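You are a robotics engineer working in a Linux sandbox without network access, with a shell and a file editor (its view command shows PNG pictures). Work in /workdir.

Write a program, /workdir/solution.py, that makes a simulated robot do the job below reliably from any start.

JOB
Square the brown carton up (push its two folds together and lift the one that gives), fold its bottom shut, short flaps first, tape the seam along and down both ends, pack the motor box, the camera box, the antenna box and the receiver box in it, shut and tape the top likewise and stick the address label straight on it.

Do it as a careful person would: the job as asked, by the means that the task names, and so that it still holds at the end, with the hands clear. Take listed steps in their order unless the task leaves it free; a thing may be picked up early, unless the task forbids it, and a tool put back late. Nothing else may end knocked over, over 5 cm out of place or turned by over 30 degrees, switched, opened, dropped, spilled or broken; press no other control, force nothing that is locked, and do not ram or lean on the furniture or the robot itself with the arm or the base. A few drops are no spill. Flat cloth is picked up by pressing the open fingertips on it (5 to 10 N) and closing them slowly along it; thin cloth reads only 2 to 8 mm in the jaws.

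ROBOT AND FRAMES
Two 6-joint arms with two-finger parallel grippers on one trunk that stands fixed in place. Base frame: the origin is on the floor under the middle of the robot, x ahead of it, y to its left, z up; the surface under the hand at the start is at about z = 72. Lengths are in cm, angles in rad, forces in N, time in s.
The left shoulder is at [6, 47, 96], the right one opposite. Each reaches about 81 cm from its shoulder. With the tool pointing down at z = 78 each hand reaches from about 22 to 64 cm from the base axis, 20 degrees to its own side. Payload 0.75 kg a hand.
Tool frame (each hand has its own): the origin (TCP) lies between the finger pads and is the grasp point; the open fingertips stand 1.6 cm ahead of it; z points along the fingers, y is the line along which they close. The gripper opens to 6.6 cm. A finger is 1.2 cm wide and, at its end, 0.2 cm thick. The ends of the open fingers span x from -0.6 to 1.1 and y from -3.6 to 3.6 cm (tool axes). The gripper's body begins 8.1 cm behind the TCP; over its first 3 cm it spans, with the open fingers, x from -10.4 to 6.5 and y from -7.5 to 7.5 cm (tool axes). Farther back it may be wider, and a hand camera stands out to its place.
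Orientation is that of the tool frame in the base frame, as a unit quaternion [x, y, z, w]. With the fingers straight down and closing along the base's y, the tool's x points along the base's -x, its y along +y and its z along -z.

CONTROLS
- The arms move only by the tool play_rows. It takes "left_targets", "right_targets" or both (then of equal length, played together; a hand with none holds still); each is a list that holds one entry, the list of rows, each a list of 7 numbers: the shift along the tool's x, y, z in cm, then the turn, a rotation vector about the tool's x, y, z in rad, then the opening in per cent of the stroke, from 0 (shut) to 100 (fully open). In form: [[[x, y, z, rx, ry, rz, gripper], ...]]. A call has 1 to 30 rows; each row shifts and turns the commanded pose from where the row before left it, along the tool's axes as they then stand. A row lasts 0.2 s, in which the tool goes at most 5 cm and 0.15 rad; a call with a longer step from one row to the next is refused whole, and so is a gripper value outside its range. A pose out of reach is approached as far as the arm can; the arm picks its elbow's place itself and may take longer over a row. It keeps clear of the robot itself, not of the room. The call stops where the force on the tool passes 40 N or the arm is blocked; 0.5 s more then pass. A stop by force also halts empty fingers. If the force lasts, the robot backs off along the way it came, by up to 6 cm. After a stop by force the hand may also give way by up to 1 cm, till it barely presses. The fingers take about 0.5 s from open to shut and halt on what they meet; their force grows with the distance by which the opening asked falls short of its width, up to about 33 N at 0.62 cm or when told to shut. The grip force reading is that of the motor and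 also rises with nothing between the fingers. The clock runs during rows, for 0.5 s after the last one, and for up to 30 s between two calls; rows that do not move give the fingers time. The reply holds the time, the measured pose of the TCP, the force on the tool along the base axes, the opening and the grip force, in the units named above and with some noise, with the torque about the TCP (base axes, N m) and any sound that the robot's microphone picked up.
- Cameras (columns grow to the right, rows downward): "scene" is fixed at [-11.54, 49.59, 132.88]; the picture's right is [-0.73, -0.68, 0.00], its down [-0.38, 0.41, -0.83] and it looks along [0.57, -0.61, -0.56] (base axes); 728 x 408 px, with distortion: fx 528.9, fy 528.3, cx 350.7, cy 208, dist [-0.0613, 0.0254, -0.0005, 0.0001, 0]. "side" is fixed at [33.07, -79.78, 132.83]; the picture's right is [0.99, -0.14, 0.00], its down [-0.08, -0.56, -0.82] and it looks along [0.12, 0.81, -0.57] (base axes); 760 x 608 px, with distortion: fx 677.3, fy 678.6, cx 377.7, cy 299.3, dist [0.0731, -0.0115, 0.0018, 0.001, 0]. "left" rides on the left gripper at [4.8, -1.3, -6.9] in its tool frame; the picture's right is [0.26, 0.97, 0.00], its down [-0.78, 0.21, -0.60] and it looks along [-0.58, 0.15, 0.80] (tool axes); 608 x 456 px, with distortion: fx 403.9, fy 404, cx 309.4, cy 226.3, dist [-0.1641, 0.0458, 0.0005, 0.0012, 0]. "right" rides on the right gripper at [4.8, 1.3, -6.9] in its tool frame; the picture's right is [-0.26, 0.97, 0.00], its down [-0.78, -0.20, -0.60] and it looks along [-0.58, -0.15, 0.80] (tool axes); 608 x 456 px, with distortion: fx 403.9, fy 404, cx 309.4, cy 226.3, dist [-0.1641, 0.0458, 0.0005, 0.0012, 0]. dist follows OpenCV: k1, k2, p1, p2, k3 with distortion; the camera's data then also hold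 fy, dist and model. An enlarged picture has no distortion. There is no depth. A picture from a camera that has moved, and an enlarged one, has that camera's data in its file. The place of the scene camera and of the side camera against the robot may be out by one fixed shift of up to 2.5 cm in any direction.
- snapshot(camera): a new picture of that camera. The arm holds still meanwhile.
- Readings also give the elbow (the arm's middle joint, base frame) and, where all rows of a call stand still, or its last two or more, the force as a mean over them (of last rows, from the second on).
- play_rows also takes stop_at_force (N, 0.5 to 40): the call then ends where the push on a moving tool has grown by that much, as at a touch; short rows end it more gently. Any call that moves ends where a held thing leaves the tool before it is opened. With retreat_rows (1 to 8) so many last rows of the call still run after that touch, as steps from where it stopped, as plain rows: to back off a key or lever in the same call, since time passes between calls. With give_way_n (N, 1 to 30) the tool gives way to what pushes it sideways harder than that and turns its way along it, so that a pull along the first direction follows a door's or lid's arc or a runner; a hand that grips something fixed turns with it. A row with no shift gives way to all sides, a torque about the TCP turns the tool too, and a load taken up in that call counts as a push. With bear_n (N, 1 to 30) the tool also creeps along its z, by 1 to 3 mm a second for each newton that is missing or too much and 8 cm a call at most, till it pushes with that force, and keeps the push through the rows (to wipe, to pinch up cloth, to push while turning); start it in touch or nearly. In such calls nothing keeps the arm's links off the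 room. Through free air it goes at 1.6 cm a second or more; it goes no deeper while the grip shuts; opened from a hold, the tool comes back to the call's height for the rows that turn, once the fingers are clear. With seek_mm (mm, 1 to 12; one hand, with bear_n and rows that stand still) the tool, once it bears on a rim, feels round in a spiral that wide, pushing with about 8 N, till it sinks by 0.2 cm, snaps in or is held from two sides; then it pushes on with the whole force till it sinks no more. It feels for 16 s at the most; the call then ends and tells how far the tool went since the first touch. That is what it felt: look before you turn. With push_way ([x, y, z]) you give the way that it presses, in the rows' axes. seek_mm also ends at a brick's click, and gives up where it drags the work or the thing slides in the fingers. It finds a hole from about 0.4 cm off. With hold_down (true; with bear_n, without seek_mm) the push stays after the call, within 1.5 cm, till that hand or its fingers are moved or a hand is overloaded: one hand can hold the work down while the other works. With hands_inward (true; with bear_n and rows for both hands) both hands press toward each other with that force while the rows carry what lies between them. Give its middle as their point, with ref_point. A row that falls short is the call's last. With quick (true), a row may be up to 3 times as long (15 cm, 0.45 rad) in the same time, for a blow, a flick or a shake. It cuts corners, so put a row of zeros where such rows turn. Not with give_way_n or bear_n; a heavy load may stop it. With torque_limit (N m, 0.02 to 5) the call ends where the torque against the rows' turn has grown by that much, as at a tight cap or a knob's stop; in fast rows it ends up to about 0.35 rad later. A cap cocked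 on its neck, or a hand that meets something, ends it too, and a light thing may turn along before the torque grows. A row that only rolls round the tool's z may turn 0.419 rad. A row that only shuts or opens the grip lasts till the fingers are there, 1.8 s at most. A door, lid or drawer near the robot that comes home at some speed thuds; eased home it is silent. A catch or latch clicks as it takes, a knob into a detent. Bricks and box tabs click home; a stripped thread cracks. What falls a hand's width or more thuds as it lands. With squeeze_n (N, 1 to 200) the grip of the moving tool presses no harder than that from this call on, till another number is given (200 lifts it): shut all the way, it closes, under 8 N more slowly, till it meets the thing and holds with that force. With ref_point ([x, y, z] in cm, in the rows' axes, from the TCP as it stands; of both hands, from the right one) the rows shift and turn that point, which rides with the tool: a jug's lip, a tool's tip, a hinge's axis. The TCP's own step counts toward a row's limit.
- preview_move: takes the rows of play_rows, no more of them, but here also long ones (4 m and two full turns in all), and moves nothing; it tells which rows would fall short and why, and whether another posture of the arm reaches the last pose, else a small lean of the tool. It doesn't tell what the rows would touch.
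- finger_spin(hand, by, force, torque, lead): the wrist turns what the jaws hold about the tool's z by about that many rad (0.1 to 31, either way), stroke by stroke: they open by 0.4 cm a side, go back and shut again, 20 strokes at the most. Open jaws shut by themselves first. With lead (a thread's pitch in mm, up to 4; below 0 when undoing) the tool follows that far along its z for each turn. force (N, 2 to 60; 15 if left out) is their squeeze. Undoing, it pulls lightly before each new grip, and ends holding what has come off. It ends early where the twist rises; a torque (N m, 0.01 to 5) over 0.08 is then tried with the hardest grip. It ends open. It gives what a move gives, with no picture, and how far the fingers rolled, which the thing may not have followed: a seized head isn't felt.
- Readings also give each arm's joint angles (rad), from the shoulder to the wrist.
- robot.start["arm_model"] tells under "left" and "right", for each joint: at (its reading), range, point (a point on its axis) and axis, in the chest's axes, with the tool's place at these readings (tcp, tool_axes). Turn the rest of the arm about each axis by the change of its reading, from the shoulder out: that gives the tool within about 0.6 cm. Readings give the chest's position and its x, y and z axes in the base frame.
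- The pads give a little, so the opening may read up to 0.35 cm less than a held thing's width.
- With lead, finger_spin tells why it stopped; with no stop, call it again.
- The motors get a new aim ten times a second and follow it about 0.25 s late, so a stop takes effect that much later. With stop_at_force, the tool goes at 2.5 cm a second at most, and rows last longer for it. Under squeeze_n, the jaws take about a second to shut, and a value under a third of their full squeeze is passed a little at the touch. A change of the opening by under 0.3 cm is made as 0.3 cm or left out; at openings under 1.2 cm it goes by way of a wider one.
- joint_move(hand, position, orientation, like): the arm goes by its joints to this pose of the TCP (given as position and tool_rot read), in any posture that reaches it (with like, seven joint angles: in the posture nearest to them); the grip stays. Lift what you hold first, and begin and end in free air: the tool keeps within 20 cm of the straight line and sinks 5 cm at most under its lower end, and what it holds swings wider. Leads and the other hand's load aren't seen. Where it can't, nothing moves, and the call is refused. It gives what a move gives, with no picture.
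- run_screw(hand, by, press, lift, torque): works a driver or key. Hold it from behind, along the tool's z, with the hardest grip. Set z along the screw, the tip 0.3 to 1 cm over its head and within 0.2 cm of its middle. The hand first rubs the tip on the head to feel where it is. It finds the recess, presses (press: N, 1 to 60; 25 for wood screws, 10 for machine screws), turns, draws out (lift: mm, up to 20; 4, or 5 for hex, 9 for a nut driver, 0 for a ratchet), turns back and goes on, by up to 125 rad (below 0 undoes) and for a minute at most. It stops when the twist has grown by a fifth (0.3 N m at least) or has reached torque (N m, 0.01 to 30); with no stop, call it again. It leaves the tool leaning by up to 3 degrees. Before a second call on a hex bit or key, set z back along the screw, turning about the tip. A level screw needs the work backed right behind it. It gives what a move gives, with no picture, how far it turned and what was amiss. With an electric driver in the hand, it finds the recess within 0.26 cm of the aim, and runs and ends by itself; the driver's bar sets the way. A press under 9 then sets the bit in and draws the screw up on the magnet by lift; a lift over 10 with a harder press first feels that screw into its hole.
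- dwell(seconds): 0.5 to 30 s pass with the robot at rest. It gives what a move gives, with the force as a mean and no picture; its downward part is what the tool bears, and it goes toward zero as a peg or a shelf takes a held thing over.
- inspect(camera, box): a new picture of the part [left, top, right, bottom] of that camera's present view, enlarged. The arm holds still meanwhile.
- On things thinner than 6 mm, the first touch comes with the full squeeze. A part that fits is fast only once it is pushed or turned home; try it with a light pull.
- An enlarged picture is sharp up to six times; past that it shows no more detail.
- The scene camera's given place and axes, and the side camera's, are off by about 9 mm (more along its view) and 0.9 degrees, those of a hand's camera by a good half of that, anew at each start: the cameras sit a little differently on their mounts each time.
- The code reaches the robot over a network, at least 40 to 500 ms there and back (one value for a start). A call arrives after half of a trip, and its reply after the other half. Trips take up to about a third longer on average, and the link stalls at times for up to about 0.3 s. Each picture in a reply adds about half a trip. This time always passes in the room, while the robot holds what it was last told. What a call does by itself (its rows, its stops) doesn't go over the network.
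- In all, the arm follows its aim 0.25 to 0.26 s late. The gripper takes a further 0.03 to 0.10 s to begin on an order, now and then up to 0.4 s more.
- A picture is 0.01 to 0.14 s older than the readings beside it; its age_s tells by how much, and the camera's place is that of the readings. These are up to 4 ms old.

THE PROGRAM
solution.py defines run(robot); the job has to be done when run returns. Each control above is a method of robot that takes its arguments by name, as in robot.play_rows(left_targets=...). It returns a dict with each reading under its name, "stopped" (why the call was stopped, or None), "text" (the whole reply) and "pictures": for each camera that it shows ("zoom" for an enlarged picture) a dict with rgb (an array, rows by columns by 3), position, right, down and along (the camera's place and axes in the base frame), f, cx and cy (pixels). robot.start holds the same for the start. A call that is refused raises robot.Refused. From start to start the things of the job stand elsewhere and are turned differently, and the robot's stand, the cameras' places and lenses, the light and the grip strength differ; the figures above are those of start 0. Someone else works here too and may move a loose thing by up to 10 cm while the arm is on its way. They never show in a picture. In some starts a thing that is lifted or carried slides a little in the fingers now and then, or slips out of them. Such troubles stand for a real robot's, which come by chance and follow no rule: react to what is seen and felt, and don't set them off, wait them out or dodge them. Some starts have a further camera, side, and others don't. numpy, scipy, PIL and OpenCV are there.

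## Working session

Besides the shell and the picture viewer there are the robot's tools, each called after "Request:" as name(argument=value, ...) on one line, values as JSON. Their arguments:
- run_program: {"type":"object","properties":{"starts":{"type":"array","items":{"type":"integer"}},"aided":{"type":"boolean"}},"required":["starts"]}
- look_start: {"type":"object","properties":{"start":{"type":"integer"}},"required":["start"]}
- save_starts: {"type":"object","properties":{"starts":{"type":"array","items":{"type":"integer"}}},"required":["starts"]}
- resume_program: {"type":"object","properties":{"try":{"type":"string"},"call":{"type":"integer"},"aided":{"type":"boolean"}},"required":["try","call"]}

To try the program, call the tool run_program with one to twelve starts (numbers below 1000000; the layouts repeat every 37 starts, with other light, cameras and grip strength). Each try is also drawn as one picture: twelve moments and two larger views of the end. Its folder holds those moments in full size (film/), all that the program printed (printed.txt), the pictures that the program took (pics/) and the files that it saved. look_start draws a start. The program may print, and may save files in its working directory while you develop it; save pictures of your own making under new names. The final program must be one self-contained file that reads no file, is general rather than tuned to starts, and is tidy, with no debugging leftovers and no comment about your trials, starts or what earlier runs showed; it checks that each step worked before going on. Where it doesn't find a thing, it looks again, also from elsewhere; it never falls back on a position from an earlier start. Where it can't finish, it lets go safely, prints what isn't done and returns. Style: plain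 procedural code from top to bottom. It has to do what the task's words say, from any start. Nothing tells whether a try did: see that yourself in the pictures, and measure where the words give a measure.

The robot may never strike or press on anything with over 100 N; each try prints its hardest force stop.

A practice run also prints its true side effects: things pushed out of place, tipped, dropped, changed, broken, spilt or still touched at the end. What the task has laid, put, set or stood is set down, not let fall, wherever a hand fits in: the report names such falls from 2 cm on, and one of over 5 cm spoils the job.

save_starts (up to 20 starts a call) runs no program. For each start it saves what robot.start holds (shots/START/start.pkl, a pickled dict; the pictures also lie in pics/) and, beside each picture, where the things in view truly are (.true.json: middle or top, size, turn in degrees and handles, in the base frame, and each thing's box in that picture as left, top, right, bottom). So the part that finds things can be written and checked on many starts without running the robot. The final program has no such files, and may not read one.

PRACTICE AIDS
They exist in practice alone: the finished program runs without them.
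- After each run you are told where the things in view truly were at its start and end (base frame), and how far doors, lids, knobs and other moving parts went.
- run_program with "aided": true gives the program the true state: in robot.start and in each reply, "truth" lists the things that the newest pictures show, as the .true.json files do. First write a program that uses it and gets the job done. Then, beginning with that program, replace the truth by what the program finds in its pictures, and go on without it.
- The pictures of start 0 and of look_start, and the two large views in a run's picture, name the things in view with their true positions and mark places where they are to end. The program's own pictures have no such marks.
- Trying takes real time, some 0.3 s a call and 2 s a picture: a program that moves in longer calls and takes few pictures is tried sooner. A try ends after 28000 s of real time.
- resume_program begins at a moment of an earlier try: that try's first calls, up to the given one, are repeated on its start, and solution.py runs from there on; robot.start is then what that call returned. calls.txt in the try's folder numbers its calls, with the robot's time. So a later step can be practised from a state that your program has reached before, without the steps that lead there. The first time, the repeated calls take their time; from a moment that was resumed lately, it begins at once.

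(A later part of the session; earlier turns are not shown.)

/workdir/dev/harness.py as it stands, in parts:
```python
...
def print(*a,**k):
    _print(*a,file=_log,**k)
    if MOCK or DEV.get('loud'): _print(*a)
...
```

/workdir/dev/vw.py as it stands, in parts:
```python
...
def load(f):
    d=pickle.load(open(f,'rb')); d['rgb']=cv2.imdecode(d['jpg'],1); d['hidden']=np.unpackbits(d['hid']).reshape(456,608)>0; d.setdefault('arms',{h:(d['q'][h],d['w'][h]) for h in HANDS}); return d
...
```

```bash
cd /workdir; cat src/9_tape.py
```

```text
# ---------------------------------------------------------------- taping

GRASP, NOSE, ROLLER = vec(-7.7, -1.6, -1.0), vec(15.4, -1.6, -2.4), vec(14.4, -5.05, 0)
HANDLE = np.vstack([point + 0.5 * (CIRCLE * cos(slope) + Z * sin(slope)) for slope in (-90, -45, 0, 45, 90)
                    for point in corners(block((-8.55, -1.6, 0), np.eye(3), (11.6, 1.1, 2.4)))]
                   + [corners(block((-2.2, -1.6, 0), np.eye(3), (0.5, 3.2, 4)))])


def locate_gun():
    """Look for the tape gun; where it has slipped from the hand, from three sides before deciding."""
    middle, seen = JOB.get("gun slipped", JOB["gun"])[0], []

    def find(views, radius):
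        seen.extend(views)
        return len(seen) > 2 * ("gun slipped" in JOB) and find_gun(seen, middle, 1.2 * radius)

    locate("tape gun", find, ["right"], middle, 36)
    return seen


def gun_arc(place, angle=0, tilt=0, slide=0):
    """The hand on the handle, with the fingers tilted toward the gun's nose, while the gun stands on that at an angle.

    While it is still low, a gun that lies far away slides to where the arm can stand it upright.
    """
    origin, yaw, up = place
    axes = turn(Z, yaw)
    nose = origin + axes @ (NOSE * (1, up, 1))
    outward = (nose - shoulder("right")) * (1, 1, 0)
    nose = nose - (heading(yaw) if heading(yaw) @ unit(outward) > 0.5 else unit(outward)) * min(angle / 28, 1) * max(0, norm(outward) - 53)
    return nose + axes @ turn(Y, angle) @ (GRASP - slide * X - NOSE), axes @ turn(Y, -tilt) @ frame(-Z, up * Y)


def hung_gun(swivel, slide, depth):
    """The gun's origin and axes in the tool's axes; at a swivel of 0 it is in line with the fingers."""
    axes = turn(Y, swivel) @ np.column_stack([Z, Y, -X])
    return depth * X - axes @ (GRASP - slide * X), axes


def note_gun(*hung):
    origin, axes = hung_gun(*hung)
    load = np.vstack([middle + skin(-half, half, 2) @ axes.T for middle, _, half in gun_parts(origin, axes)])
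    ARM["right"].update(load=load, holds=("gun",), point=origin + axes @ ROLLER)
    JOB["hung"] = hung


def gun_room(place):
    """How much room the right hand has to take the gun at a place; away from its own place, also to stand it upright."""
    (tip, tool), home = gun_arc(place), JOB["gun home"]
    astray = norm(place[0] - home[0]) > 12 or abs(wrap(place[1] - home[1])) > 40
    arc = [gun_arc(place, angle, angle / 7) for angle in range(10, 91, 10) if astray]
    return clearance("right", [(tip + rise * Z, tool) for rise in (0, 3, 7)] + arc, 4.5, ("gun",))


def gun_gap(place):
    parts = gun_parts(*gun_frame(*place))
    return gap(np.vstack([middle + skin(-half, half, 2) @ axes.T for middle, axes, half in parts]), ("table", "gun"))


def nudge_gun(ways, force):
    """Move the gun with the shut right fingertips by the best of some ways, each (from, to, where it will lie, merit)."""
    options = []
    for (start, end, place, merit), lean, roll in itertools.product(ways, (0, 14, -14), (90, 0, 180)):
        outward = bearing(start - shoulder("right"))
        tool = frame(heading(outward) * sin(lean) - Z * cos(lean), heading(outward + roll))
        free = clearance("right", [(start, tool), (start + 8 * Z, tool), (end, tool)], 0, ("gun",))
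        if free > -0.5:
            options.append((merit + min(free, 2) - 0.06 * norm(place[0] - JOB["gun home"][0]), start, end, tool, place))
    if not options:
        raise Trouble("the right hand cannot get at the tape gun")
    _, start, end, tool, place = max(options, key=lambda option: option[0])
    reach({"right": at(start + 8 * Z, tool, 0)})
    go("right", start + 1.5 * Z)
    settle("right", within=0.4)
    move(*[{"right": at(start, push=-force * Z)}] * 2, {"right": at(end, push=2 * unit(end - start) - force * Z)}, speed=1)
    lift_off("right", 8 * Z)
    set_gun(place)
    JOB["gun slipped"] = place


def tip_gun_over():
    """Push the top of the roll sideways, so that a gun that stands on edge lies down where there is room."""
    origin, yaw, _ = JOB["gun"]
    top, ways = origin + ROLL[0] * heading(yaw) + 5.8 * Z, []
    for way in (heading(yaw + 90), heading(yaw - 90)):
        place = origin + 7 * way, yaw, 1
        ways.append((top - 6.5 * way, top + 3.5 * way, place, min(gun_gap(place), 2)))
    nudge_gun(ways, 0)


def slide_gun():
    """Bear on the roll and slide the lying gun, with its handle trailing, toward where it can be taken."""
    origin, yaw, up = JOB["gun"]
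    hub, least, ways = ROLL * (1, up, 0) + 2.7 * Z, min(gun_gap(JOB["gun"]), 0.5) - 0.5, []
    start = origin + turn(Z, yaw) @ hub
    for azimuth in range(0, 360, 20):
        turned, way = yaw, []
        for far in range(2, 15, 2):
            turned, end = turned + 6 * sin(azimuth - turned), start + far * heading(azimuth)
            place = end - turn(Z, turned) @ hub, turned, up
            if gun_gap(place) < least or place[0][1] < min(origin[1], JOB["gun home"][0][1] - 4):
                break
            way = [(start, end, place)] if far >= 6 else []
        ways += [(*stroke, max(min(gun_room(stroke[2]), 3), -4)) for stroke in way]
    nudge_gun(ways, 7)


def free_gun():
    """Look for the gun; where it has fallen so that the hand cannot take it, tip it over or slide it out."""
    for _ in range(5):
        views = locate_gun()
        if not JOB["gun"][2]:
            tip_gun_over()
        elif gun_room(JOB["gun"]) < -1:
            slide_gun()
        else:
            return views
    raise Trouble("the tape gun does not come to lie where it can be taken")


def take_gun():
    """Take the gun by its handle and lift it in a light grip, so that it swivels till it hangs from the fingers."""
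    views = free_gun()
    tip, tool = gun_arc(JOB["gun"])
    reach({"right": at(tip + 7 * Z, tool, 4.5)})
    close = picture("right")
    place, _ = fit_gun(views + [close], *JOB["gun"])
    total, count = agreement([close], gun_layers(*gun_frame(*place))[:1])
    print('   close %.2f %d' % (total / (count + 1), count), place[0] - JOB["gun"][0], place[1] - JOB["gun"][1])
    if total < 0 or norm(place[0] - JOB["gun"][0]) > 2:
        raise Trouble("the tape gun is no longer where it was")
    set_gun(place)
    tip, tool = gun_arc(JOB["gun"])
    go("right", tip + 3.5 * Z, tool)
    settle("right")
    go("right", tip, speed=1.2)
    squeeze("right", 8)
    check_gun()
    note_gun(1, 0.5, 1.1)
    WORLD.pop("gun", None)
    move(*[{"right": at(*gun_arc(JOB["gun"], angle, angle / 7))} for angle in range(10, 91, 10)], speed=1.5)
    shift("right", 0.8 * Z)
    squeeze("right", 200)
    shift("right", 4 * Z - 3 * heading(JOB["gun"][1]), speed=1.5)
    check_gun()


def measure_gun():
    """See by the outline of its handle how the gun hangs between the fingers."""
    check_gun()
    view, (tip, tool) = picture("right"), pose("right")
    view["hidden"][:] = False
    red = (tint(view, "red") > 0.3) & (np.linalg.norm((shade(view) - ARM["right"]["white"])[..., :2], axis=-1) > 0.4)
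    count, patches, stats, _ = cv2.connectedComponentsWithStats(cv2.erode(red.astype(np.uint8), None))
    if count < 2:
        raise Trouble("the tape gun's handle is not to be seen")
    patch = cv2.dilate((patches == 1 + stats[1:, cv2.CC_STAT_AREA].argmax()).astype(np.uint8), None)
    view["handle"] = cv2.fillConvexPoly(np.full(red.shape, -1, np.float32), cv2.convexHull(cv2.findNonZero(patch)), 1)

    def model(swivel, slide, depth, aside):
        origin, axes = hung_gun(swivel, slide, depth)
        return [("handle", [tip + (origin + aside * Y + HANDLE @ axes.T) @ tool.T])]

    (swivel, slide, depth, _), quality = fit([view], model, (*JOB["hung"], 0), (2, 0.4, 0.3, 0.2))
    print('   hung', vec(swivel, slide, depth, quality))
    if quality < 0.7 or not -11 < swivel < 14:
        raise Trouble("the tape gun does not hang as it should")
    note_gun(swivel, slide + 0.6, depth)


def check_gun():
    if not 1.5 < width("right") < 3:
        raise Trouble("the right hand does not hold the tape gun")


def lay_gun_down():
    """Stand the gun on its nose where it came from and lower its handle."""
    home, (swivel, slide, _) = JOB["gun home"], JOB["hung"]
    arc = [gun_arc(home, 58 * share, (32 + swivel) * share, slide) for share in np.linspace(1, 0, 7)]
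    reach({"right": at(arc[0][0] + 6 * Z, arc[0][1])})
    move(*[{"right": at(*target)} for target in arc], speed=1.3)
    release("right", 4.5)
    shift("right", 8 * Z)
    set_gun(home)
    JOB.pop("gun slipped", None)


def put_gun_back():
    """Lay the gun down; where it has slipped from the hand, pick it up first."""
    if not ARM["right"]["holds"] and JOB["gun"] is not JOB["gun home"]:
        take_gun()
    if ARM["right"]["holds"]:
        lay_gun_down()


def roller_pose(point, u, lean):
    """The right hand's pose that puts the middle of the roller at a point, with the gun leaning along u."""
    axes = turn(np.cross(Z, u), lean) @ np.column_stack([-Z, -u, np.cross(Z, u)])
    tool = axes @ hung_gun(*JOB["hung"])[1].T
    return point - tool @ ARM["right"]["point"], tool


def run_tape(top, u):
    """Roll tape from the middle of the seam over the right end, down it and up again to press it on, and cut it off."""
    def roller(along, rise, lean, push=NONE):
        across = np.interp(rise, (-1.8, 0.6), (-0.7, 0)) * np.cross(Z, u)
        return {"right": at(*roller_pose(top + along * u + across + rise * Z, u, lean), push=push)}

    reach(roller(24, 5, 10))
    measure_gun()
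    move(roller(6, 5, 25), roller(-2, 3, 25))
    settle("right")
    for _ in range(4):
        move(*[roller(-2, 0.6, 25, -4 * Z)] * 2, speed=0.5); see('down')
        (tip, tool), (swivel, slide, depth) = pose("right"), JOB["hung"]
        sunk = 1.2 - (tip + tool @ ARM["right"]["point"] - top)[2]
        note_gun(swivel, slide - sunk / cos(25), depth)
        print('   sunk %.2f' % sunk)
        if sunk < 0.85:
            break
    else:
        raise Trouble("the roller does not come down on the carton")
    move(roller(-2, 1.2, 25, -7 * Z))
    move(roller(9, 1.2, 33, -7 * Z), speed=0.8); see('edge')
    move(roller(10.8, 1, 42, -6 * Z), roller(11, 0.6, 62, -4 * Z), speed=0.8, swing=0.06); see('leant')
    move(roller(14.3, 0, 62, -2 * Z), roller(14, -1.8, 62), speed=0.8); see('over')
    move(roller(12.5, -1.9, 62, -3 * u), {**roller(11.5, -1.8, 62, -7 * u), "left": at(push=3 * u - 20 * Z)}, speed=0.4); see('w2')
    move(roller(11.5, -5, 62, -7 * u), speed=0.4); see('tab')
    move(roller(11.5, 1, 62, -7 * u), speed=0.4); see('up')
    move(roller(13.8, 0.6, 62), {**roller(13.6, -2.5, 62), "left": at(push=-16 * Z)}, roller(12, -5.6, 62, -4 * u), speed=0.7); see('again')
    move(*[roller(12.5 + out, -5.6, lean, -3 * u) for out, lean in ((0, 62), (0, 50), (0.05, 40), (0.5, 30))], speed=1.2, swing=0.06)
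    move(roller(22, -5.6, 30), speed=0.8); see('off')
    move(roller(22, 3, 20))


def tape_contrasts(top, u, view):
    """How much the right half of the seam and the end below it differ in colour from the card on both sides; nan where hidden."""
    v, colours, contrasts = np.cross(Z, u), shade(view)[..., :2], []
    colours[view["hidden"][::2, ::2]] = np.nan
    for middle, way in [(top + along * u, u) for along in (0, 5, 9)] + [(top + LENGTH / 2 * u - down * Z, 0.5 * Z) for down in (0.9, 1.7, 2.5, 3.3)]:
        patch = middle + np.stack(np.meshgrid(*[np.linspace(-1, 1, 7)] * 2), -1) @ (way, v)
        pixels = [(project(view, patch + across * v) / 2).astype(np.float32) for across in (0, -5.3, 5.3)]
        strip, *sides = (np.median(cv2.remap(colours, where, None, cv2.INTER_NEAREST, borderValue=(np.nan,) * 2), axis=(0, 1)) for where in pixels)
        contrasts.append(np.fmin(*[norm(strip - side) for side in sides]))
    return np.array(contrasts)


def check_tape(top, u):
    def clear(views, _):
        return (views[0]["eye"] - top) @ u > LENGTH / 2 + 6 and np.isfinite(tape_contrasts(top, u, views[0])).all()

    contrasts = tape_contrasts(top, u, locate("seam", clear, ["right"], top + 6 * u, 34, u)[0])
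    print('   contrasts', contrasts)
    if contrasts.min() < max(0.045, 0.13 * contrasts.max()):
        raise Trouble("the tape does not run along the seam and down the end")


def tape_half():
    """Tape the right half of the seam and down the right end."""
    if "gun" not in WORLD:
        free_gun()
    middle, u = centre_carton(*FLAPS)
    top = middle + 5.5 * Z
    hold_flaps(top, u)
    take_gun()
    run_tape(top, u)
    lift_off("left", 5 * Z)
    attempt(put_gun_back)
    check_tape(top, u)
```

```bash
cd /workdir; grep -n "ROLL\|def gun_\|def find_gun" src/*.py; sed -n '/^ROLL/,$p' src/3_things.py | head -220
```

```text
src/3_things.py:9:LABEL_HEIGHT, GUN_HEIGHT, ROLL = 79.5, 74.9, vec(3.85, 1, 0)
src/3_things.py:126:def gun_frame(origin, yaw, up):
src/3_things.py:134:def gun_layers(origin, axes):
src/3_things.py:137:        points = np.vstack([ROLL + z * axes[2, 2] * Z + radius * CIRCLE for z in (low, high)])
src/3_things.py:143:        band = origin + (ROLL + 5.4 * CIRCLE[:10, None] + (2.4 * Z, -2.4 * Z)) @ axes.T
src/3_things.py:148:def gun_parts(origin, axes):
src/3_things.py:149:    parts = [((-8.5, -1.6, 0), (12.8, 2.2, 3.6)), (ROLL, (10.7, 6, 5.8)), (ROLL, (6, 10.7, 5.8)), ((11.4, -3.2, 0), (8.6, 6.1, 5.8))]
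src/3_things.py:166:def find_gun(views, middle, radius):
src/9_tape.py:3:GRASP, NOSE, ROLLER = vec(-7.7, -1.6, -1.0), vec(15.4, -1.6, -2.4), vec(14.4, -5.05, 0)
src/9_tape.py:21:def gun_arc(place, angle=0, tilt=0, slide=0):
src/9_tape.py:43:    ARM["right"].update(load=load, holds=("gun",), point=origin + axes @ ROLLER)
src/9_tape.py:47:def gun_room(place):
src/9_tape.py:55:def gun_gap(place):
src/9_tape.py:84:    top, ways = origin + ROLL[0] * heading(yaw) + 5.8 * Z, []
src/9_tape.py:94:    hub, least, ways = ROLL * (1, up, 0) + 2.7 * Z, min(gun_gap(JOB["gun"]), 0.5) - 0.5, []
```

```bash
cd /workdir; sed -n '120,199p' src/3_things.py; cat src/9c_job.py; ls -d tries/* 2>/dev/null | tail -20; ls
```

```text
        return False
    WORLD["label"], WORLD["feeder"] = parts(*found)[:1], placed(*found[:2], LABEL_HEIGHT, found[2], [((3.8, 0, -3.75), (12, 11.8, 7.5))])
    JOB["label"] = vec(*found[:2], LABEL_HEIGHT), found[2]
    return True


def gun_frame(origin, yaw, up):
    """The origin and axes of the tape gun on the table: x runs from the handle to the roller, z out of its open side.

    That side faces up (1) or down (-1), or the gun stands on edge (0).
    """
    return (origin, turn(Z, yaw) * (1, up, up)) if up else (origin + 1.6 * Z, turn(Z, yaw) @ turn(X, 90))


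def gun_layers(origin, axes):
    """The tape gun's coloured parts as seen from above; where its side plate lies on top, it hides most of the roll."""
    def drum(radius, low, high):
        points = np.vstack([ROLL + z * axes[2, 2] * Z + radius * CIRCLE for z in (low, high)])
        points[:, 1] = points[:, 1].clip(min=-9 if axes[2, 2] > 0 else 2.3)
        return origin + points @ axes.T

    handle = corners(block(origin + axes @ vec(-8.55, -1.6, 0), axes, (12.6, 2.1, 3.4)))
    if abs(axes[2, 2]) < 0.5:
        band = origin + (ROLL + 5.4 * CIRCLE[:10, None] + (2.4 * Z, -2.4 * Z)) @ axes.T
        return [("red", [handle]), ("orange", [np.vstack(pair) for pair in zip(band, band[1:])])]
    return [("red", [drum(3.55, 2.4, 2.5), handle]), ("orange", [drum(5.4, -2.4, 2.4)])]


def gun_parts(origin, axes):
    parts = [((-8.5, -1.6, 0), (12.8, 2.2, 3.6)), (ROLL, (10.7, 6, 5.8)), (ROLL, (6, 10.7, 5.8)), ((11.4, -3.2, 0), (8.6, 6.1, 5.8))]
    return [block(origin + axes @ middle, axes, size) for middle, size in parts]


def fit_gun(views, origin, yaw, up):
    """The gun's place near a guess, and how well it fits."""
    def model(x, y, yaw):
        return gun_layers(*gun_frame(vec(x, y, GUN_HEIGHT), yaw, up))

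    (x, y, yaw), quality = fit(views, model, (*origin[:2], yaw), (0.6, 0.6, 3), 0.2)
    return (vec(x, y, GUN_HEIGHT), yaw, up), quality


def set_gun(place):
    JOB["gun"], WORLD["gun"] = place, gun_parts(*gun_frame(*place))


def find_gun(views, middle, radius):
    """Look for the tape gun within a radius of a point; once it has slipped from the hand, it may lie any way or stand on edge."""
    rolls = {1: [("red", 3.85, 1, 5, 5, 1), ("orange", 3.85, 1, 11, 11, 1.5)], 0: [("orange", 3.85, 0, 9, 9, 0.7)],
             -1: [("red", 3.85, -3.3, 4, 2, 0.5), ("orange", 3.85, -4.5, 9, 4, 1)]}
    sides, widest = ((1, -1, 0), 180) if "gun slipped" in JOB else ((1,), 60)
    fits = []
    for up in sides:
        patches = rolls[up] + [("red", -8.5, -1.6 * up, 12, 2, 1), ("red", -8.5, -1.6 * up, 14, 7, -1)]
        *origin, yaw = spot(views, TABLE + 4.5, patches, middle, radius, range(-widest, widest, 5))
        fits.append(fit_gun(views, origin, yaw, up))
    place, quality = max(fits, key=lambda found: agreement(views, gun_layers(*gun_frame(*found[0])))[0])
    if quality < 0.4 or not in_view(views, gun_parts(*gun_frame(*place))[:2]):
        return False
    set_gun(place)
    return True


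def find_leaflet(points):
    """The tall leaflet at the back, as a block behind the leaning plane that holds the most landmarks."""
    points = np.array([point for point in points if point[0] > 55 and abs(point[1] + 15) < 45 and gap(point[None]) > 1.8]).reshape(-1, 3)
    planes = []
    for yaw in range(-40, 41, 2):
        depths = points @ turn(Z, yaw) @ turn(Y, 20) @ X
        planes += [(np.sum(np.abs(depths - depth) < 0.6), yaw, depth) for depth in depths[::10]]
    count, yaw, depth = max(planes, default=(0, 0, 0))
    if count < 40:
        return block((80, -15, TABLE), np.eye(3), (36, 70, 56))
    axes = turn(Z, yaw) @ turn(Y, 20)
    local = points @ axes
    left = np.percentile(local[np.abs(local[:, 0] - depth) < 0.6, 1], 95) + 3
    foot = (TABLE - depth * axes[2, 0]) / axes[2, 2]
    return block(axes @ vec(depth + 10, left - 23, foot + 13), axes, (20, 46, 32))




# ---------------------------------------------------------------- the job

def back_off(hand):
    """Take a hand a little way out of where it is, by the first straight move that is in reach."""
    tip, tool = aim(hand)
    for way in (unit(Z - tool[:, 2]), Z, -tool[:, 2], unit(shoulder(hand) + 20 * Z - tip)):
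        if straight(hand, ARM[hand]["q"], [(tip, tool, 0, NONE), (tip + 10 * way, tool, 0, NONE)], [6]):
            return go(hand, tip + 10 * way, speed=1.5)


def note_loss(hand):
    """Where a thing has left a hand, expect it below that hand."""
    name, (tip, tool) = ARM[hand]["holds"][0], pose(hand)
    x, y, _ = tip + tool @ ARM[hand]["load"].mean(0)
    JOB[name] = JOB[name + " slipped"] = vec(x, y, DECK if x < DECK_FRONT else TABLE), 0
    ARM[hand].update(load=None, holds=None, point=NONE)


def let_go():
    """Take the pressure off, back both hands away and put down what they hold."""
    for hand in HANDS:
        if ARM[hand]["holds"] and width(hand) < 1.5:
            note_loss(hand)
    loose = {hand: at(opening=min(width(hand) + 2, OPEN) if ARM[hand]["load"] is None else None, push=NONE) for hand in HANDS}
    move(loose, loose, loose)
    for hand in HANDS:
        back_off(hand)
    for hand in HANDS:
        if ARM[hand]["holds"] == ("gun",):
            lay_gun_down()
        elif ARM[hand]["holds"]:
            put_on_deck(hand)


def attempt(step, *args):
    """Do a step; where it goes wrong, get the hands clear and begin it again."""
    for tries_left in (3, 2, 1, 0):
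        try:
            return step(*args)
        except (Trouble, LINK["robot"].Refused) as trouble:
            print(f"{step.__name__.replace('_', ' ')}: {trouble}")
            if step is not let_go:
                attempt(let_go)
            if not tries_left:
                raise Trouble(trouble) from None


def make_room():
    attempt(look_round)
    attempt(locate_gun)
    JOB["gun home"] = JOB["gun"]
    while any(JOB[name][0][2] == TABLE for name in BOXES):
        attempt(park_box)


def put_carton_up():
    attempt(open_up)
    choose_bench(12.9, 67.3)
    attempt(stand_up)


def tape_seam():
    attempt(tape_half)
    swap_ends()
    attempt(tape_half)


def pack_boxes():
    attempt(turn_over)
    for name in PACKING:
        attempt(pack_box, name)


def run(robot):
    connect(robot)
    shut = partial(attempt, fold_flaps)
    steps = [("finding the things", make_room), ("squaring the carton up", put_carton_up), ("folding its bottom shut", shut),
             ("taping the bottom", tape_seam), ("packing the boxes", pack_boxes), ("shutting the top", shut),
             ("taping the top", tape_seam), ("sticking the label on", partial(attempt, stick_label))]
    try:
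        while steps:
            steps[0][1]()
            del steps[0]
        attempt(travel, {hand: (REST, OPEN) for hand in HANDS})
    except Trouble as trouble:
        print(f"Stopped, because {trouble}. Not done: {', '.join(name for name, _ in steps) or 'going to rest'}.")
__pycache__
bak
dev
pics
runs
shots
solution.py
src
start0
v
```

```bash
cd /workdir; ls runs | tail -20; d=$(ls -d runs/*154*29* runs/154*/*29* 2>/dev/null | head -1); echo $d; ls $d $d/film $d/pics | head -80; head -c 2500 $d/printed.txt
```

```text
151_start58
152_start1020
153_start1029
153_start1030
153_start1031
153_start1032
153_start1033
153_start1034
153_start1035
153_start1039
153_start1043
153_start1049
153_start1050
153_start1057
154_start18
154_start22
154_start23
154_start29
154_start34
154_start35
runs/154_start29
runs/154_start29:
calls.txt
ck_locate_gun1.pkl
ck_look_round1.pkl
ck_put_gun_back1.pkl
film
film.png
log.txt
pics
printed.txt
solution.py
view_0002.pkl
view_0003.pkl
view_0005.pkl
view_0006.pkl
view_0008.pkl
view_0009.pkl
view_0011.pkl
view_0012.pkl
view_0014.pkl
view_0015.pkl
view_0017.pkl
view_0018.pkl
view_0021.pkl
view_0022.pkl
view_0024.pkl
view_0025.pkl
view_0028.pkl
view_0030.pkl
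view_0032.pkl
view_0050.pkl
view_0052.pkl
view_0054.pkl
view_0061.pkl
view_0063.pkl
view_0065.pkl
view_0071.pkl
view_0073.pkl
view_0075.pkl
view_0081.pkl
view_0083.pkl
view_0086.pkl
view_0094.pkl
view_0096.pkl
view_0098.pkl
view_0105.pkl
view_0107.pkl
view_0109.pkl
view_0120.pkl
view_0122.pkl
view_0125.pkl
view_0133.pkl
view_0135.pkl
view_0137.pkl
view_0144.pkl
view_0146.pkl
view_0149.pkl
view_0158.pkl
view_0160.pkl
view_0162.pkl
view_0169.pkl
view_0171.pkl
view_0173.pkl
view_0185.pkl
view_0187.pkl
view_0190.pkl
view_0198.pkl
view_0200.pkl
view_0202.pkl
view_0211.pkl
view_0213.pkl
view_0215.pkl
view_0223.pkl
view_0225.pkl
view_0227.pkl
view_0233.pkl
view_0235.pkl
view_0237.pkl

runs/154_start29/film:
@ dropped C
 @ find False ['1:q0.55 t1216', '-1:q0.07 t336', '0:q0.13 t1005'] true [37.6, -40.5, 76.6] -16.0 90
 @ find False ['1:q0.61 t1724', '-1:q0.33 t1413', '0:q0.39 t2467'] true [37.6, -40.5, 76.6] -16.0 90
 put gun back: the tape gun is not to be seen
 @ find True ['1:q0.90 t1249', '-1:q0.21 t839', '0:q0.43 t2574'] [ 39. -29.] 40 0 true [37.6, -40.5, 76.6] -16.0 90
 @ nudged 0 expect [ 43. -34.] 40 cpu 0
 @ find True ['1:q-0.03 t-238', '-1:q0.71 t1739', '0:q0.75 t5894'] [ 38. -41.] -15 0 true [37.6, -40.5, 76.6] -16.0 90
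 @ nudged 0 expect [ 36. -47.] -15 cpu 0
 @ find True ['1:q0.38 t1287', '-1:q0.22 t837', '0:q0.75 t5857'] [ 36. -47.] -30 0 true [35.6, -46.6, 76.6] -30.0 90
 @ nudged 0 expect [ 39. -41.] -30 cpu 0
 @ find True ['1:q0.40 t870', '-1:q0.21 t1060', '0:q0.79 t5758'] [ 38. -42.] 13 0 true [37.7, -41.9, 76.6] 13.0 90
 @ nudged 0 expect [ 39. -49.] 13 cpu 0
 @ find True ['1:q0.10 t258', '-1:q0.23 t419', '0:q0.77 t5600'] [ 39. -48.] -7 0 true [38.4, -47.7, 76.6] -7.0 90
 @ nudged 0 expect [ 38. -55.] -7 cpu 0
 put gun back: the tape gun does not come to lie where it can be taken
 @ find True ['1:q-0.03 t-159', '-1:q0.07 t448', '0:q0.77 t5975'] [ 38. -55.] -13 0 true [37.4, -54.6, 76.6] -13.0 90
 @ nudged 0 expect [ 39. -48.] -13 cpu 0
 @ find True ['1:q-0.08 t-314', '-1:q0.19 t996', '0:q0.79 t5977'] [ 38. -48.] 14 0 true [37.9, -48.1, 76.6] 13.0 90
 @ nudged 0 expect [ 40. -55.] 14 cpu 0
 @ find True ['1:q0.08 t306', '-1:q0.18 t1053', '0:q0.75 t5943'] [ 39. -54.] -5 0 true [38.7, -53.6, 76.7] -6.0 90
 @ nudged 0 expect [ 39. -47.] -5 cpu 0
 @ find True ['1:q-0.07 t-432', '-1:q0.19 t1032', '0:q0.80 t6040'] [ 39. -47.] 16 0 true [38.5, -46.9, 76.7] 15.0 90
 @ nudged 0 expect [ 41. -54.] 16 cpu 0
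 @ find True ['1:q0.12 t217', '-1:q0.47 t1074', '0:q0.75 t5649'] [ 40. -52.] -4 0 true [39.5, -52.3, 76.8] -4.0 90
 @ nudged 0 expect [ 40. -45.] -4 cpu 0
 put gun back: the tape gun does not come to lie where it can be taken
 @ find True ['1:q0.40 t1350', '-1:q0.16 t1030', '0:q0.76 t6424'] [ 39. -45.] 16 0 true [39.1, -45.6, 76.8] 16.0 90
 @ nudged 0 expect [ 41. -52.] 16 cpu 0
 @ find True ['1:q0.03 t59', '-1:q0.57 t772', '0:q0.75 t5641'] [ 40. -51.] -3 0 true [40.1, -51.2, 76.8] -4.0 90
 @ nudged 0 expect [ 41. -44.] -3 cpu 0
 @ find True ['1:q-0.03 t-59', '-1:q0.18 t958', '0:q0.80 t6104'] [ 40. -44.] 15 0 true [39.8, -44.4, 76.9] 15.0 90
 @ nudged 0 expect [ 42. -51.] 15 cpu 0
 @ find True ['1:q0.51 t1561', '-1:q0.65 t1135', '0:q0.75 t5625'] [ 41
```

View /workdir/runs/154_start29/film.png

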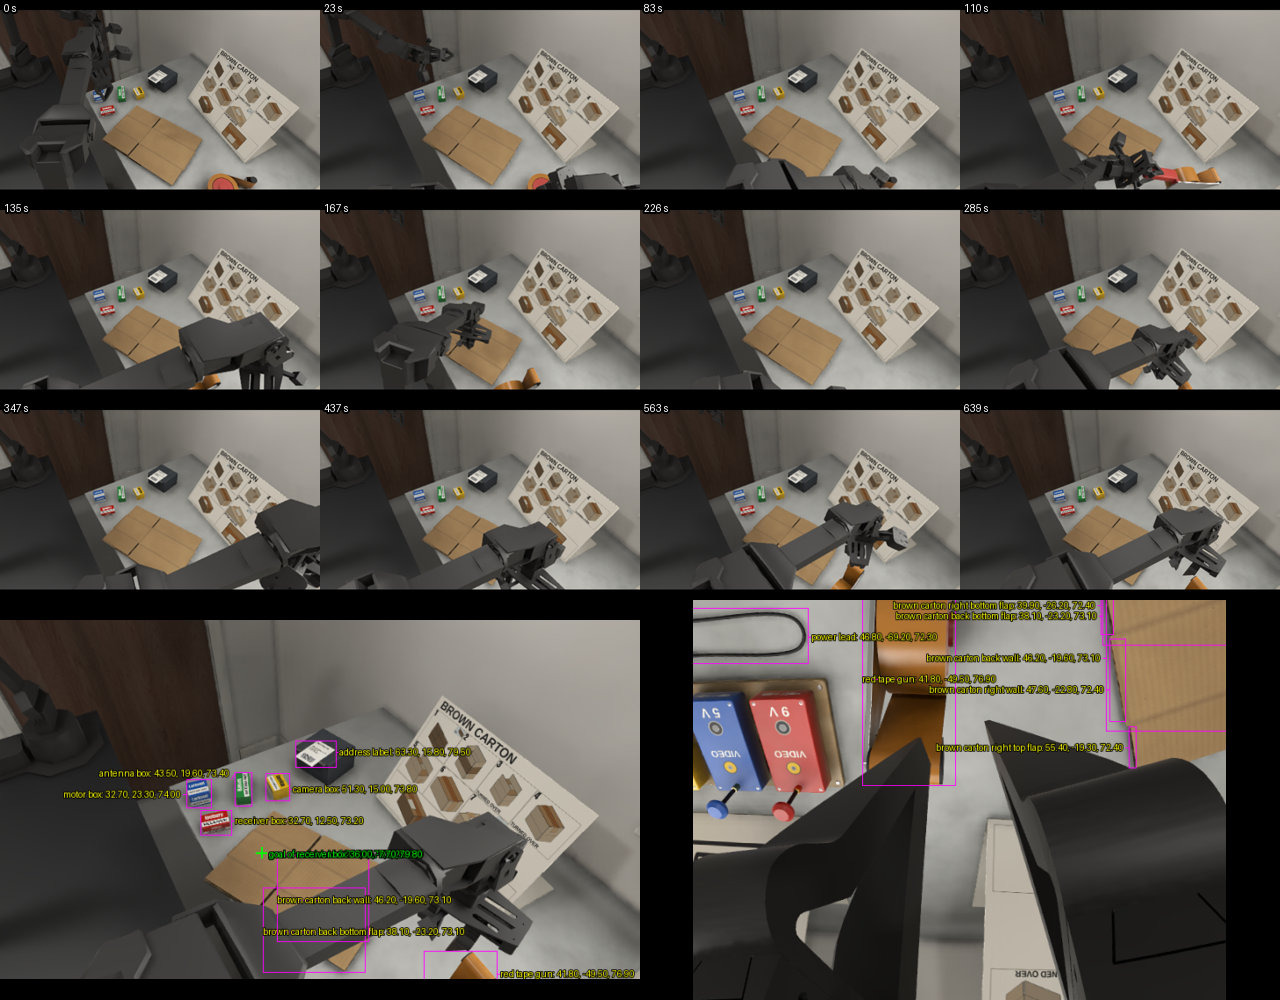

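```bash
cd /workdir; sed -n '/^def move/,/^def reach/p' src/1_core.py | head -120; grep -n "^def " src/1_core.py; cat runs/154_start23/printed.txt | cut -c1-200; cat runs/154_start18/printed.txt | cut -c1-200
```

```text
def move(*stages, speed=3.0, swing=0.11):
    """Go straight through stages, each a target for one or both hands, at so many cm and rad a row."""
    hands = [hand for hand in HANDS if any(hand in stage for stage in stages)]
    targets = {hand: [(*aim(hand), ARM[hand]["opening"], ARM[hand]["push"])] for hand in hands}
    counts = []
    for stage in stages:
        most = 0
        for hand in hands:
            old = targets[hand][-1]
            new = tuple(was if wanted is None else wanted for was, wanted in zip(old, stage.get(hand, at())))
            targets[hand].append(new)
            most = max(most, norm(new[0] - old[0]) / speed, norm(turn_of(old[1].T @ new[1])) / swing, norm(new[3] - old[3]) / 3)
        counts.append(int(most) + 1)
    tracks = {hand: straight(hand, ARM[hand]["q"], targets[hand], counts) for hand in hands}
    if any(track is None for track in tracks.values()):
        raise Trouble("a straight move leaves the arm's reach")
    play(tracks)


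def go(hand, *target, speed=3.0, swing=0.11, **named):
    move({hand: at(*target, **named)}, speed=speed, swing=swing)


def shift(hand, by, **named):
    go(hand, aim(hand)[0] + by, **named)


def grip(hand, opening, rows=3):
    move(*[{hand: at(opening=opening)}] * rows)


def squeeze(hand, force):
    """Shut a hand, and from now on grip with no more than a force."""
    play({hand: [(ARM[hand]["q"], 0, ARM[hand]["push"])] * 6}, squeeze_n=force)


def release(hand, opening):
    ARM[hand].update(load=None, holds=None, point=NONE)
    grip(hand, opening)


def learn(hand):
    """Update the model of how far each joint trails its command, from a move in free air."""
    arm = ARM[hand]
    trail = lag(hand) + arm["bias"] + arm["friction"] * arm["way"]
    arm["trails"] = arm["trails"][-39:] + [(arm["way"].copy(), trail)]
    ways, trails = (np.array(column) for column in zip(*arm["trails"]))
    for j in range(6):
        good = (np.abs(ways[:, j]) > 0.99) & (np.abs(trails[:, j]) < 0.06)
        terms = np.vstack([np.column_stack([np.ones(good.sum()), ways[good, j]]), 0.8 * np.eye(2)])
        bias, friction = np.linalg.lstsq(terms, np.r_[trails[good, j], 0, 0.8 * FRICTION[j]], rcond=None)[0]
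        arm["bias"][j], arm["friction"][j] = bias, max(friction, 0.4 * FRICTION[j])


def travel(goals):
    """Bring hands through free air to postures; goals maps a hand to (joint angles, opening)."""
    if any(q is None for q, _ in goals.values()):
        raise Trouble("a pose is out of reach")
    now = {hand: (ARM[hand]["q"], ARM[hand]["opening"]) for hand in HANDS}
    plans = []
    if len(goals) == 2:
        ways = {hand: route(hand, *goals[hand]) for hand in HANDS}
        if all(ways.values()):
            need = min([3.5] + [apart(*({hand: end[hand][i] for hand in HANDS} for i in (0, 1))) - 0.5 for end in (now, goals)])
            openings = {hand: goals[hand][1] for hand in HANDS}
            steps = range(max(len(way) for way in ways.values()))
            if all(apart({hand: way[min(k, len(way) - 1)] for hand, way in ways.items()}, openings) >= need for k in steps):
                plans = [ways]
    for order in itertools.permutations(goals):
        if not plans:
            places = dict(now)
            for hand in order:
                plans.append({hand: route(hand, *goals[hand], places[OTHER[hand]])})
                places[hand] = goals[hand]
            plans = plans if all(way for plan in plans for way in plan.values()) else []
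    if not plans:
        raise Trouble("no free way for the arms")
    for ways in plans:
        tracks = {}
        for hand, way in ways.items():
            ARM[hand]["trim"] = np.zeros(6)
            before = way[-2] if len(way) > 1 else ARM[hand]["q"]
            tracks[hand] = [(q, goals[hand][1], NONE) for q in way[:-1] + [0.3 * before + 0.7 * way[-1], way[-1]]]
        play(tracks, most=18)
        for hand in ways:
            if norm(pose(hand)[0] - aim(hand)[0]) > 4:
                anchor(hand)
                raise Trouble(f"the {hand} hand did not get where it was sent")
            if ARM[hand]["load"] is None:
                learn(hand)


def reach(targets):
45:def vec(*values):
49:def unit(v):
53:def norm(v):
57:def sin(degrees):
61:def cos(degrees):
65:def heading(degrees):
69:def bearing(v):
73:def wrap(degrees, period=360):
77:def turn(axis, degrees):
81:def turn_of(axes):
85:def frame(along, closing):
92:def block(middle, axes, size):
96:def corners(part):
101:def skin(low, high, step=1.3):
108:def distance(points, part):
116:def shoulder(hand):
120:def about(axis, angle):
124:def chain(hand, q):
138:def forward(hand, q):
142:def levers(hand, q, point=NONE):
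148:def inverse(hand, tip, tool, near=None):
165:def ease(hand, q):
171:def effort(q0, q1):
175:def read_pose(hand):
181:def read_joints(hand):
185:def joints(hand):
189:def pose(hand):
193:def aim(hand):
197:def width(hand):
201:def lag(hand):
205:def busy(hand):
209:def connect(robot):
219:def anchor(hand):
226:def hand_shape(hand, opening):
240:def body(hand, q, opening):
251:def gap(points, but=()):
257:def room(hand, q, opening, but=()):
261:def above(tip, tool, rise):
266:def clearance(hand, poses, opening, but):
276:def apart(qs, openings):
281:def between(hand, q0, q1, step=4.4, swing=0.13):
293:def detours(hand, q):
302:def route(hand, goal, opening, around=None):
337:def row(hand, q, opening, push):
353:def play(tracks, most=30, **options):
379:def straight(hand, q, targets, counts):
392:def at(tip=None, tool=None, opening=None, push=None):
397:def move(*stages, speed=3.0, swing=0.11):
416:def go(hand, *target, speed=3.0, swing=0.11, **named):
420:def shift(hand, by, **named):
424:def grip(hand, opening, rows=3):
428:def squeeze(hand, force):
433:def release(hand, opening):
438:def learn(hand):
451:def travel(goals):
489:def reach(targets):
495:def settle(*hands, within=0.2):
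@ dropped near
 @ find True ['1:q0.85 t7649', '-1:q0.61 t3142', '0:q0.39 t3764'] [ 22. -21.] -80 1 true [21.8, -20.7, 74.9] -81.0 0
 @ nudged 7 expect [ 34. -22.] -43 cpu 0
 @ find True ['1:q0.77 t8491', '-1:q0.73 t2377', '0:q0.36 t1472'] [ 36. -20.] -79 1 true [35.4, -20.0, 74.9] -80.0 0
 @ dropped C
 @ find False ['1:q0.46 t1501', '-1:q0.52 t1329', '0:q0.64 t1326'] true [41.7, -44.2, 80.7] -5.0 90
 @ find False ['1:q0.47 t1679', '-1:q0.37 t1806', '0:q0.50 t2290'] true [41.7, -44.2, 80.7] -5.0 90
 put gun back: the tape gun is not to be seen
 @ find True ['1:q0.19 t767', '-1:q0.20 t451', '0:q0.41 t1718'] [ 52. -24.] -127 0 true [41.7, -44.2, 80.7] -5.0 90
 @ nudged 0 expect [ 57. -28.] -127 cpu 0
 @ find False ['1:q0.10 t507', '-1:q0.24 t1047', '0:q0.37 t3106'] true [41.7, -44.2, 80.7] -5.0 90
 @ find False ['1:q0.09 t450', '-1:q0.23 t1152', '0:q0.32 t3400'] true [41.7, -44.2, 80.7] -5.0 90
 put gun back: the tape gun is not to be seen
 @ find True ['1:q0.34 t1775', '-1:q0.40 t1306', '0:q0.45 t3079'] [ 51. -16.] -116 0 true [41.7, -44.2, 80.7] -5.0 90
 @ nudged 0 expect [ 57. -19.] -116 cpu 0
 @ find False ['1:q0.25 t1668', '-1:q0.18 t781', '0:q0.37 t2724'] true [41.7, -44.2, 80.7] -5.0 90
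 @ find False ['1:q0.20 t1837', '-1:q0.18 t1076', '0:q0.27 t2721'] true [41.7, -44.2, 80.7] -5.0 90
 put gun back: the tape gun is not to be seen
 @ find True ['1:q0.02 t182', '-1:q0.23 t1153', '0:q0.52 t3313'] [49. -8.] -76 0 true [41.7, -44.2, 80.7] -5.0 90
 @ nudged 0 expect [ 42. -10.] -76 cpu 0
 @ find False ['1:q-0.07 t-664', '-1:q0.05 t251', '0:q0.19 t1213'] true [41.7, -44.2, 80.7] -5.0 90 old
 @ find False ['1:q-0.08 t-986', '-1:q0.07 t515', '0:q0.15 t1637'] true [41.7, -44.2, 80.7] -5.0 90 old
 put gun back: the tape gun is not to be seen
 @ GAVE UP the tape gun is not to be seen

END put_gun_back2 t 376.6 calls 171 real 313 
 put_gun_back2@108 take_gun>free_gun>locate_gun: the tape gun is not to be seen 
 put_gun_back2@129 take_gun>free_gun>locate_gun: the tape gun is not to be seen 
 put_gun_back2@148 take_gun>free_gun>locate_gun: the tape gun is not to be seen 
 put_gun_back2@167 take_gun>free_gun>locate_gun: the tape gun is not to be seen
@ dropped air
 @ find True ['1:q0.38 t154', '-1:q0.55 t2836', '0:q-0.24 t-669'] [ 46. -27.] 44 -1 true [45.6, -27.1, 75.4] 45.0 174
 @ dropped B
 @ find True ['1:q-0.10 t-700', '-1:q0.34 t1068', '0:q0.80 t4460'] [ 40. -25.] -72 0 true [39.1, -25.3, 77.2] -74.0 90
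 @ nudged 0 expect [ 33. -28.] -72 cpu 0
 @ find True ['1:q0.83 t8852', '-1:q0.52 t1951', '0:q0.35 t3095'] [ 28. -26.] -97 1 true [27.7, -26.2, 75.5] -96.0 3

END put_gun_back2 t 278.8 calls 123 real 241
```

```bash
cd /workdir; sed -n '/^def tint/,/^def in_view/p' src/2_sight.py; sed -n '/^def spot/,/^def [a-z]/p' src/2_sight.py | head -40; grep -n "TINTS\|COLOURS" src/*.py | head; sed -n '/^def locate(/,/^def /p' src/4_find.py; cat dev/ex; ls runs/154_start23/view_*.pkl | tr '\n' ' ' | sed 's/runs.154_start23.view_//g'
```

```text
def tint(view, colour):
    """From -1 to 1, how much each pixel of the half-size picture has a colour; 0 where an arm hides it."""
    if colour not in view:
        white = ARM[view["hand"]]["white"]
        a, b, light = np.moveaxis(shade(view) - white * (1, 1, 0), -1, 0)
        strength = np.hypot(a, b)
        if colour.endswith(" box"):
            likeness = filled(tint(view, colour[:-4]), 51 if "close" in view else 21)
        elif colour == "carton":
            likeness = solid(tint(view, "brown"))
        elif colour in COLOURS:
            hue, spread, least = COLOURS[colour]
            off = np.abs(wrap(np.degrees(np.arctan2(b, a)) - hue))
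            likeness = np.minimum.reduce([(spread - off) / 5, (strength / least - 1) * 3, (light - 16) / 5])
        elif colour == "white":
            likeness = np.minimum((light / white[2] - 0.85) * 5, (0.19 - strength) * 15)
        else:
            likeness = np.minimum((0.68 - light / white[2]) * 8, (0.4 - strength) * 10)
        view[colour] = (np.clip(likeness, -1, 1) * ~view["hidden"][::2, ::2]).astype(np.float32)
    return view[colour]


def agreement(views, layers):
    """The sum of the tints under coloured shapes, listed from front to back, and the number of pixels that show."""
    total = count = 0
    for view in views:
        free = ~view["hidden"][::2, ::2]
        for colour, shapes in layers:
            mask = cover(view, shapes, scale=0.5) & free
            total, count, free = total + tint(view, colour)[mask].sum(), count + np.count_nonzero(mask), free & ~mask
    return total, count


def fit(views, model, guesses, steps, bonus=0.0):
    """The values for which a model's shapes best cover their colours, and their mean tint there.

    The bonus makes up for print and glare, which leave parts of a thing without its colour.
    """
    guesses, steps = np.atleast_2d(guesses).astype(float), np.diag(steps)
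    views = [view for view in views if agreement([view], model(*guesses[0]))[1] > 40]

    def misfit(x):
        total, count = agreement(views, model(*x @ steps))
        return -total - bonus * count

    def improve(x, size):
        simplex = x + np.vstack([0 * x, size * np.eye(len(x))])
        return minimize(misfit, x, method="Nelder-Mead", options=dict(initial_simplex=simplex, xatol=0.04, fatol=np.inf, maxfev=250)).x

    best = min((improve(x, 1) for x in guesses @ np.linalg.inv(steps)), key=misfit)
    best = improve(improve(best, -0.6), 0.25) @ steps
    total, count = agreement(views, model(*best))
    return best, total / (count + 100)


def in_view(views, parts):
def spot(views, height, patches, middle, radius, yaws):
    """Search the plane at a height for a pattern of coloured rectangles (colour, x, y, length, width, weight).

    Returns x, y and yaw of the best place within a radius of the middle.
    """
    cell, rim = 0.5, int(max(np.hypot(abs(x) + length / 2, abs(y) + wide / 2) for _, x, y, length, wide, _ in patches) * 2) + 1
    line = np.arange(-int(radius / cell) - rim, int(radius / cell) + rim + 1) * cell
    ground = np.stack(np.meshgrid(middle[0] + line, middle[1] + line, [height], indexing="ij"), -1)[:, :, 0]
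    pixels = [((project(view, ground) - 0.5) / 2).astype(np.float32) for view in views]
    maps = {}
    for colour in {patch[0] for patch in patches}:
        layers = [cv2.remap(tint(view, colour), where, None, cv2.INTER_LINEAR) for view, where in zip(views, pixels)]
        maps[colour] = sum(layers) / (sum(np.abs(layer) for layer in layers) + 0.5)
    near = np.stack(np.meshgrid(*[np.arange(-rim, rim + 1) * cell] * 2, indexing="ij"), -1)
    outside = np.hypot(*np.meshgrid(line, line)) > radius
    found = []
    for yaw in yaws:
        local, score = near @ turn(Z, yaw)[:2, :2], 0
        for colour, x, y, length, wide, weight in patches:
            inside = (np.abs(local - (x, y)) < (length / 2, wide / 2)).all(-1).astype(np.float32)
            score = score + weight * cv2.filter2D(maps[colour], -1, inside / inside.sum())
        i, j = np.unravel_index(np.argmax(score - 99 * outside), outside.shape)
        found.append((score[i, j], *ground[i, j, :2], yaw))
    return np.array(max(found)[1:])


src/2_sight.py:138:COLOURS = dict(brown=(-55, 16, 0.23), orange=(-57, 22, 0.3), red=(-4, 20, 0.17), yellow=(-81, 14, 0.28),
src/2_sight.py:176:        elif colour in COLOURS:
src/2_sight.py:177:            hue, spread, least = COLOURS[colour]
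def locate(name, find, hands, point, far, line=None):
    """Look at a point with some hands' cameras till `find` makes out the thing, each time from elsewhere and farther off."""
    used, views = [], []
    for more in (0, 6, 14, 20):
        postures = {hand: ARM[hand]["q"] if hand in hands or busy(hand) else REST for hand in HANDS}
        ready = []
        for hand in hands:
            q, eye = viewpoint(hand, point, far + more, postures[OTHER[hand]], used, line)
            if q is not None:
                postures[hand], ready, used = q, ready + [hand], used + [eye]
        travel({hand: (q, OPEN) for hand, q in postures.items() if not busy(hand)})
        views = [view for view in views if view["hand"] not in ready] + [picture(hand) for hand in ready]
        if views and find(views, 12 + more):
            return views
    raise Trouble(f"the {name} is not to be seen")


def look_round():
#!/bin/bash
# ex script.py : run a script in the sources' own namespace
cd /workdir/dev; python3 -c "
exec(open('ld.py').read())
exec(compile(open('$1').read().replace('from ld import *',''),'$1','exec'))" "${@:2}"
0002.pkl 0003.pkl 0005.pkl 0006.pkl 0008.pkl 0009.pkl 0011.pkl 0012.pkl 0014.pkl 0015.pkl 0017.pkl 0018.pkl 0021.pkl 0022.pkl 0024.pkl 0025.pkl 0028.pkl 0030.pkl 0032.pkl 0049.pkl 0051.pkl 0053.pkl 0060.pkl 0062.pkl 0064.pkl 0066.pkl 0082.pkl 0084.pkl 0102.pkl 0104.pkl 0106.pkl 0108.pkl 0114.pkl 0116.pkl 0118.pkl 0125.pkl 0127.pkl 0135.pkl 0137.pkl 0144.pkl 0146.pkl 0154.pkl 0156.pkl 0163.pkl 0165.pkl 
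```

```bash
cd /workdir; cat dev/ld.py | head -30; cat > dev/g1.py <<'E'
import pickle
from PIL import Image
sets=[('154_start29',[50,52,54]),('154_start23',[102,104,106]),('153_start1030',None),('153_start1039',None)]
import glob
rows=[]
for run,ids in sets:
    fs=sorted(glob.glob('../runs/%s/view_*.pkl'%run))
    if ids is None:
        ps=sorted(glob.glob('../runs/%s/pics/*'%run)); print(run,len(fs),len(ps),ps[-3:]); continue
    vs=[pickle.load(open('../runs/%s/view_%04d.pkl'%(run,i),'rb')) for i in ids]
    print(vs[0].keys())
    rows.append(np.hstack([v['rgb'][::2,::2] for v in vs]))
Image.fromarray(np.vstack(rows).astype(np.uint8)).save('g1.png')
E
dev/ex g1.py
```

```text
"load the sources as one namespace: from ld import *"
import glob,pickle,json,sys,time
for _f in sorted(glob.glob('/workdir/src/[0-9]*.py')): exec(compile(open(_f).read(),_f,'exec'),globals())
np.set_printoptions(precision=2,suppress=True,linewidth=200)
def things(s):
    T={}
    for f in sorted(glob.glob(f'/workdir/shots/{s}/pics/*.true.json')):
        for t in json.load(open(f))['things']: T[t['name']]=t
    return T
class Still:
    def __init__(s,r): s.start=r
    def snapshot(s,camera): return s.start
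def plates(c):
    out=[]
    for f in carton_faces(c):
        a,b=f[1]-f[0],f[3]-f[0]; ax=np.column_stack([unit(a),unit(b),unit(np.cross(a,b))]); out.append(block(f.mean(0),ax,(norm(a),norm(b),0.36)))
    return out
PN=['Nw','Nf','Nu','Rw','Rf','Ru','Fw','Ff','Fu','Lw','Lf','Lu']; BN=['f-','f+','rail','lens','D405','wrist','arm','load']
def touch(hand,tip,tool,opening,c,skip=1.5):
    ARM.setdefault(hand,dict(load=None)); q=inverse(hand,tip,tool)
    if q is None: return 'None'
    best=[]
    for n,part in zip(BN,body(hand,q,opening)):
        if n[0]=='f': part=part[(tip-part)@tool[:,2]>skip]
        best+=[(distance(part,p).min(),n,m) for p,m in zip(plates(c),PN)]
    f=min(b for b in best if b[1][0]=='f'); r=min(b for b in best if b[1][0]!='f')
    return 'e%.2f q6 %.1f %s/%s %.1f %s/%s %.1f'%(ease(hand,q),q[5],f[1],f[2],f[0],r[1],r[2],r[0])
def report(tag,stage,c,skip=1.5):
    qs={h:inverse(h,*stage[h][:2]) for h in stage}
    t=[touch(h,*stage[h][:2],stage[h][2] or 0,c,skip) for h in stage]
dict_keys(['hand', 'lens', 'read', 'arms', 'eye', 'axes', 'jpg', 'hid', 'truth', 'fresh', 't', 'n', 'q', 'w', 'ARM', 'WORLD', 'tag', 'job'])Traceback (most recent call last):
  File "<string>", line 3, in <module>
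    exec(compile(open('g1.py').read().replace('from ld import *',''),'g1.py','exec'))
    ~~~~^^^^^^^^^^^^^^^^^^^^^^^^^^^^^^^^^^^^^^^^^^^^^^^^^^^^^^^^^^^^^^^^^^^^^^^^^^^^^
  File "g1.py", line 12, in <module>
    rows.append(np.hstack([v['rgb'][::2,::2] for v in vs]))
                           ~^^^^^^^
KeyError: 'rgb'
```

View /workdir/dev/g1.png

```text
The path /workdir/dev/g1.png does not exist. Please provide a valid path.
```

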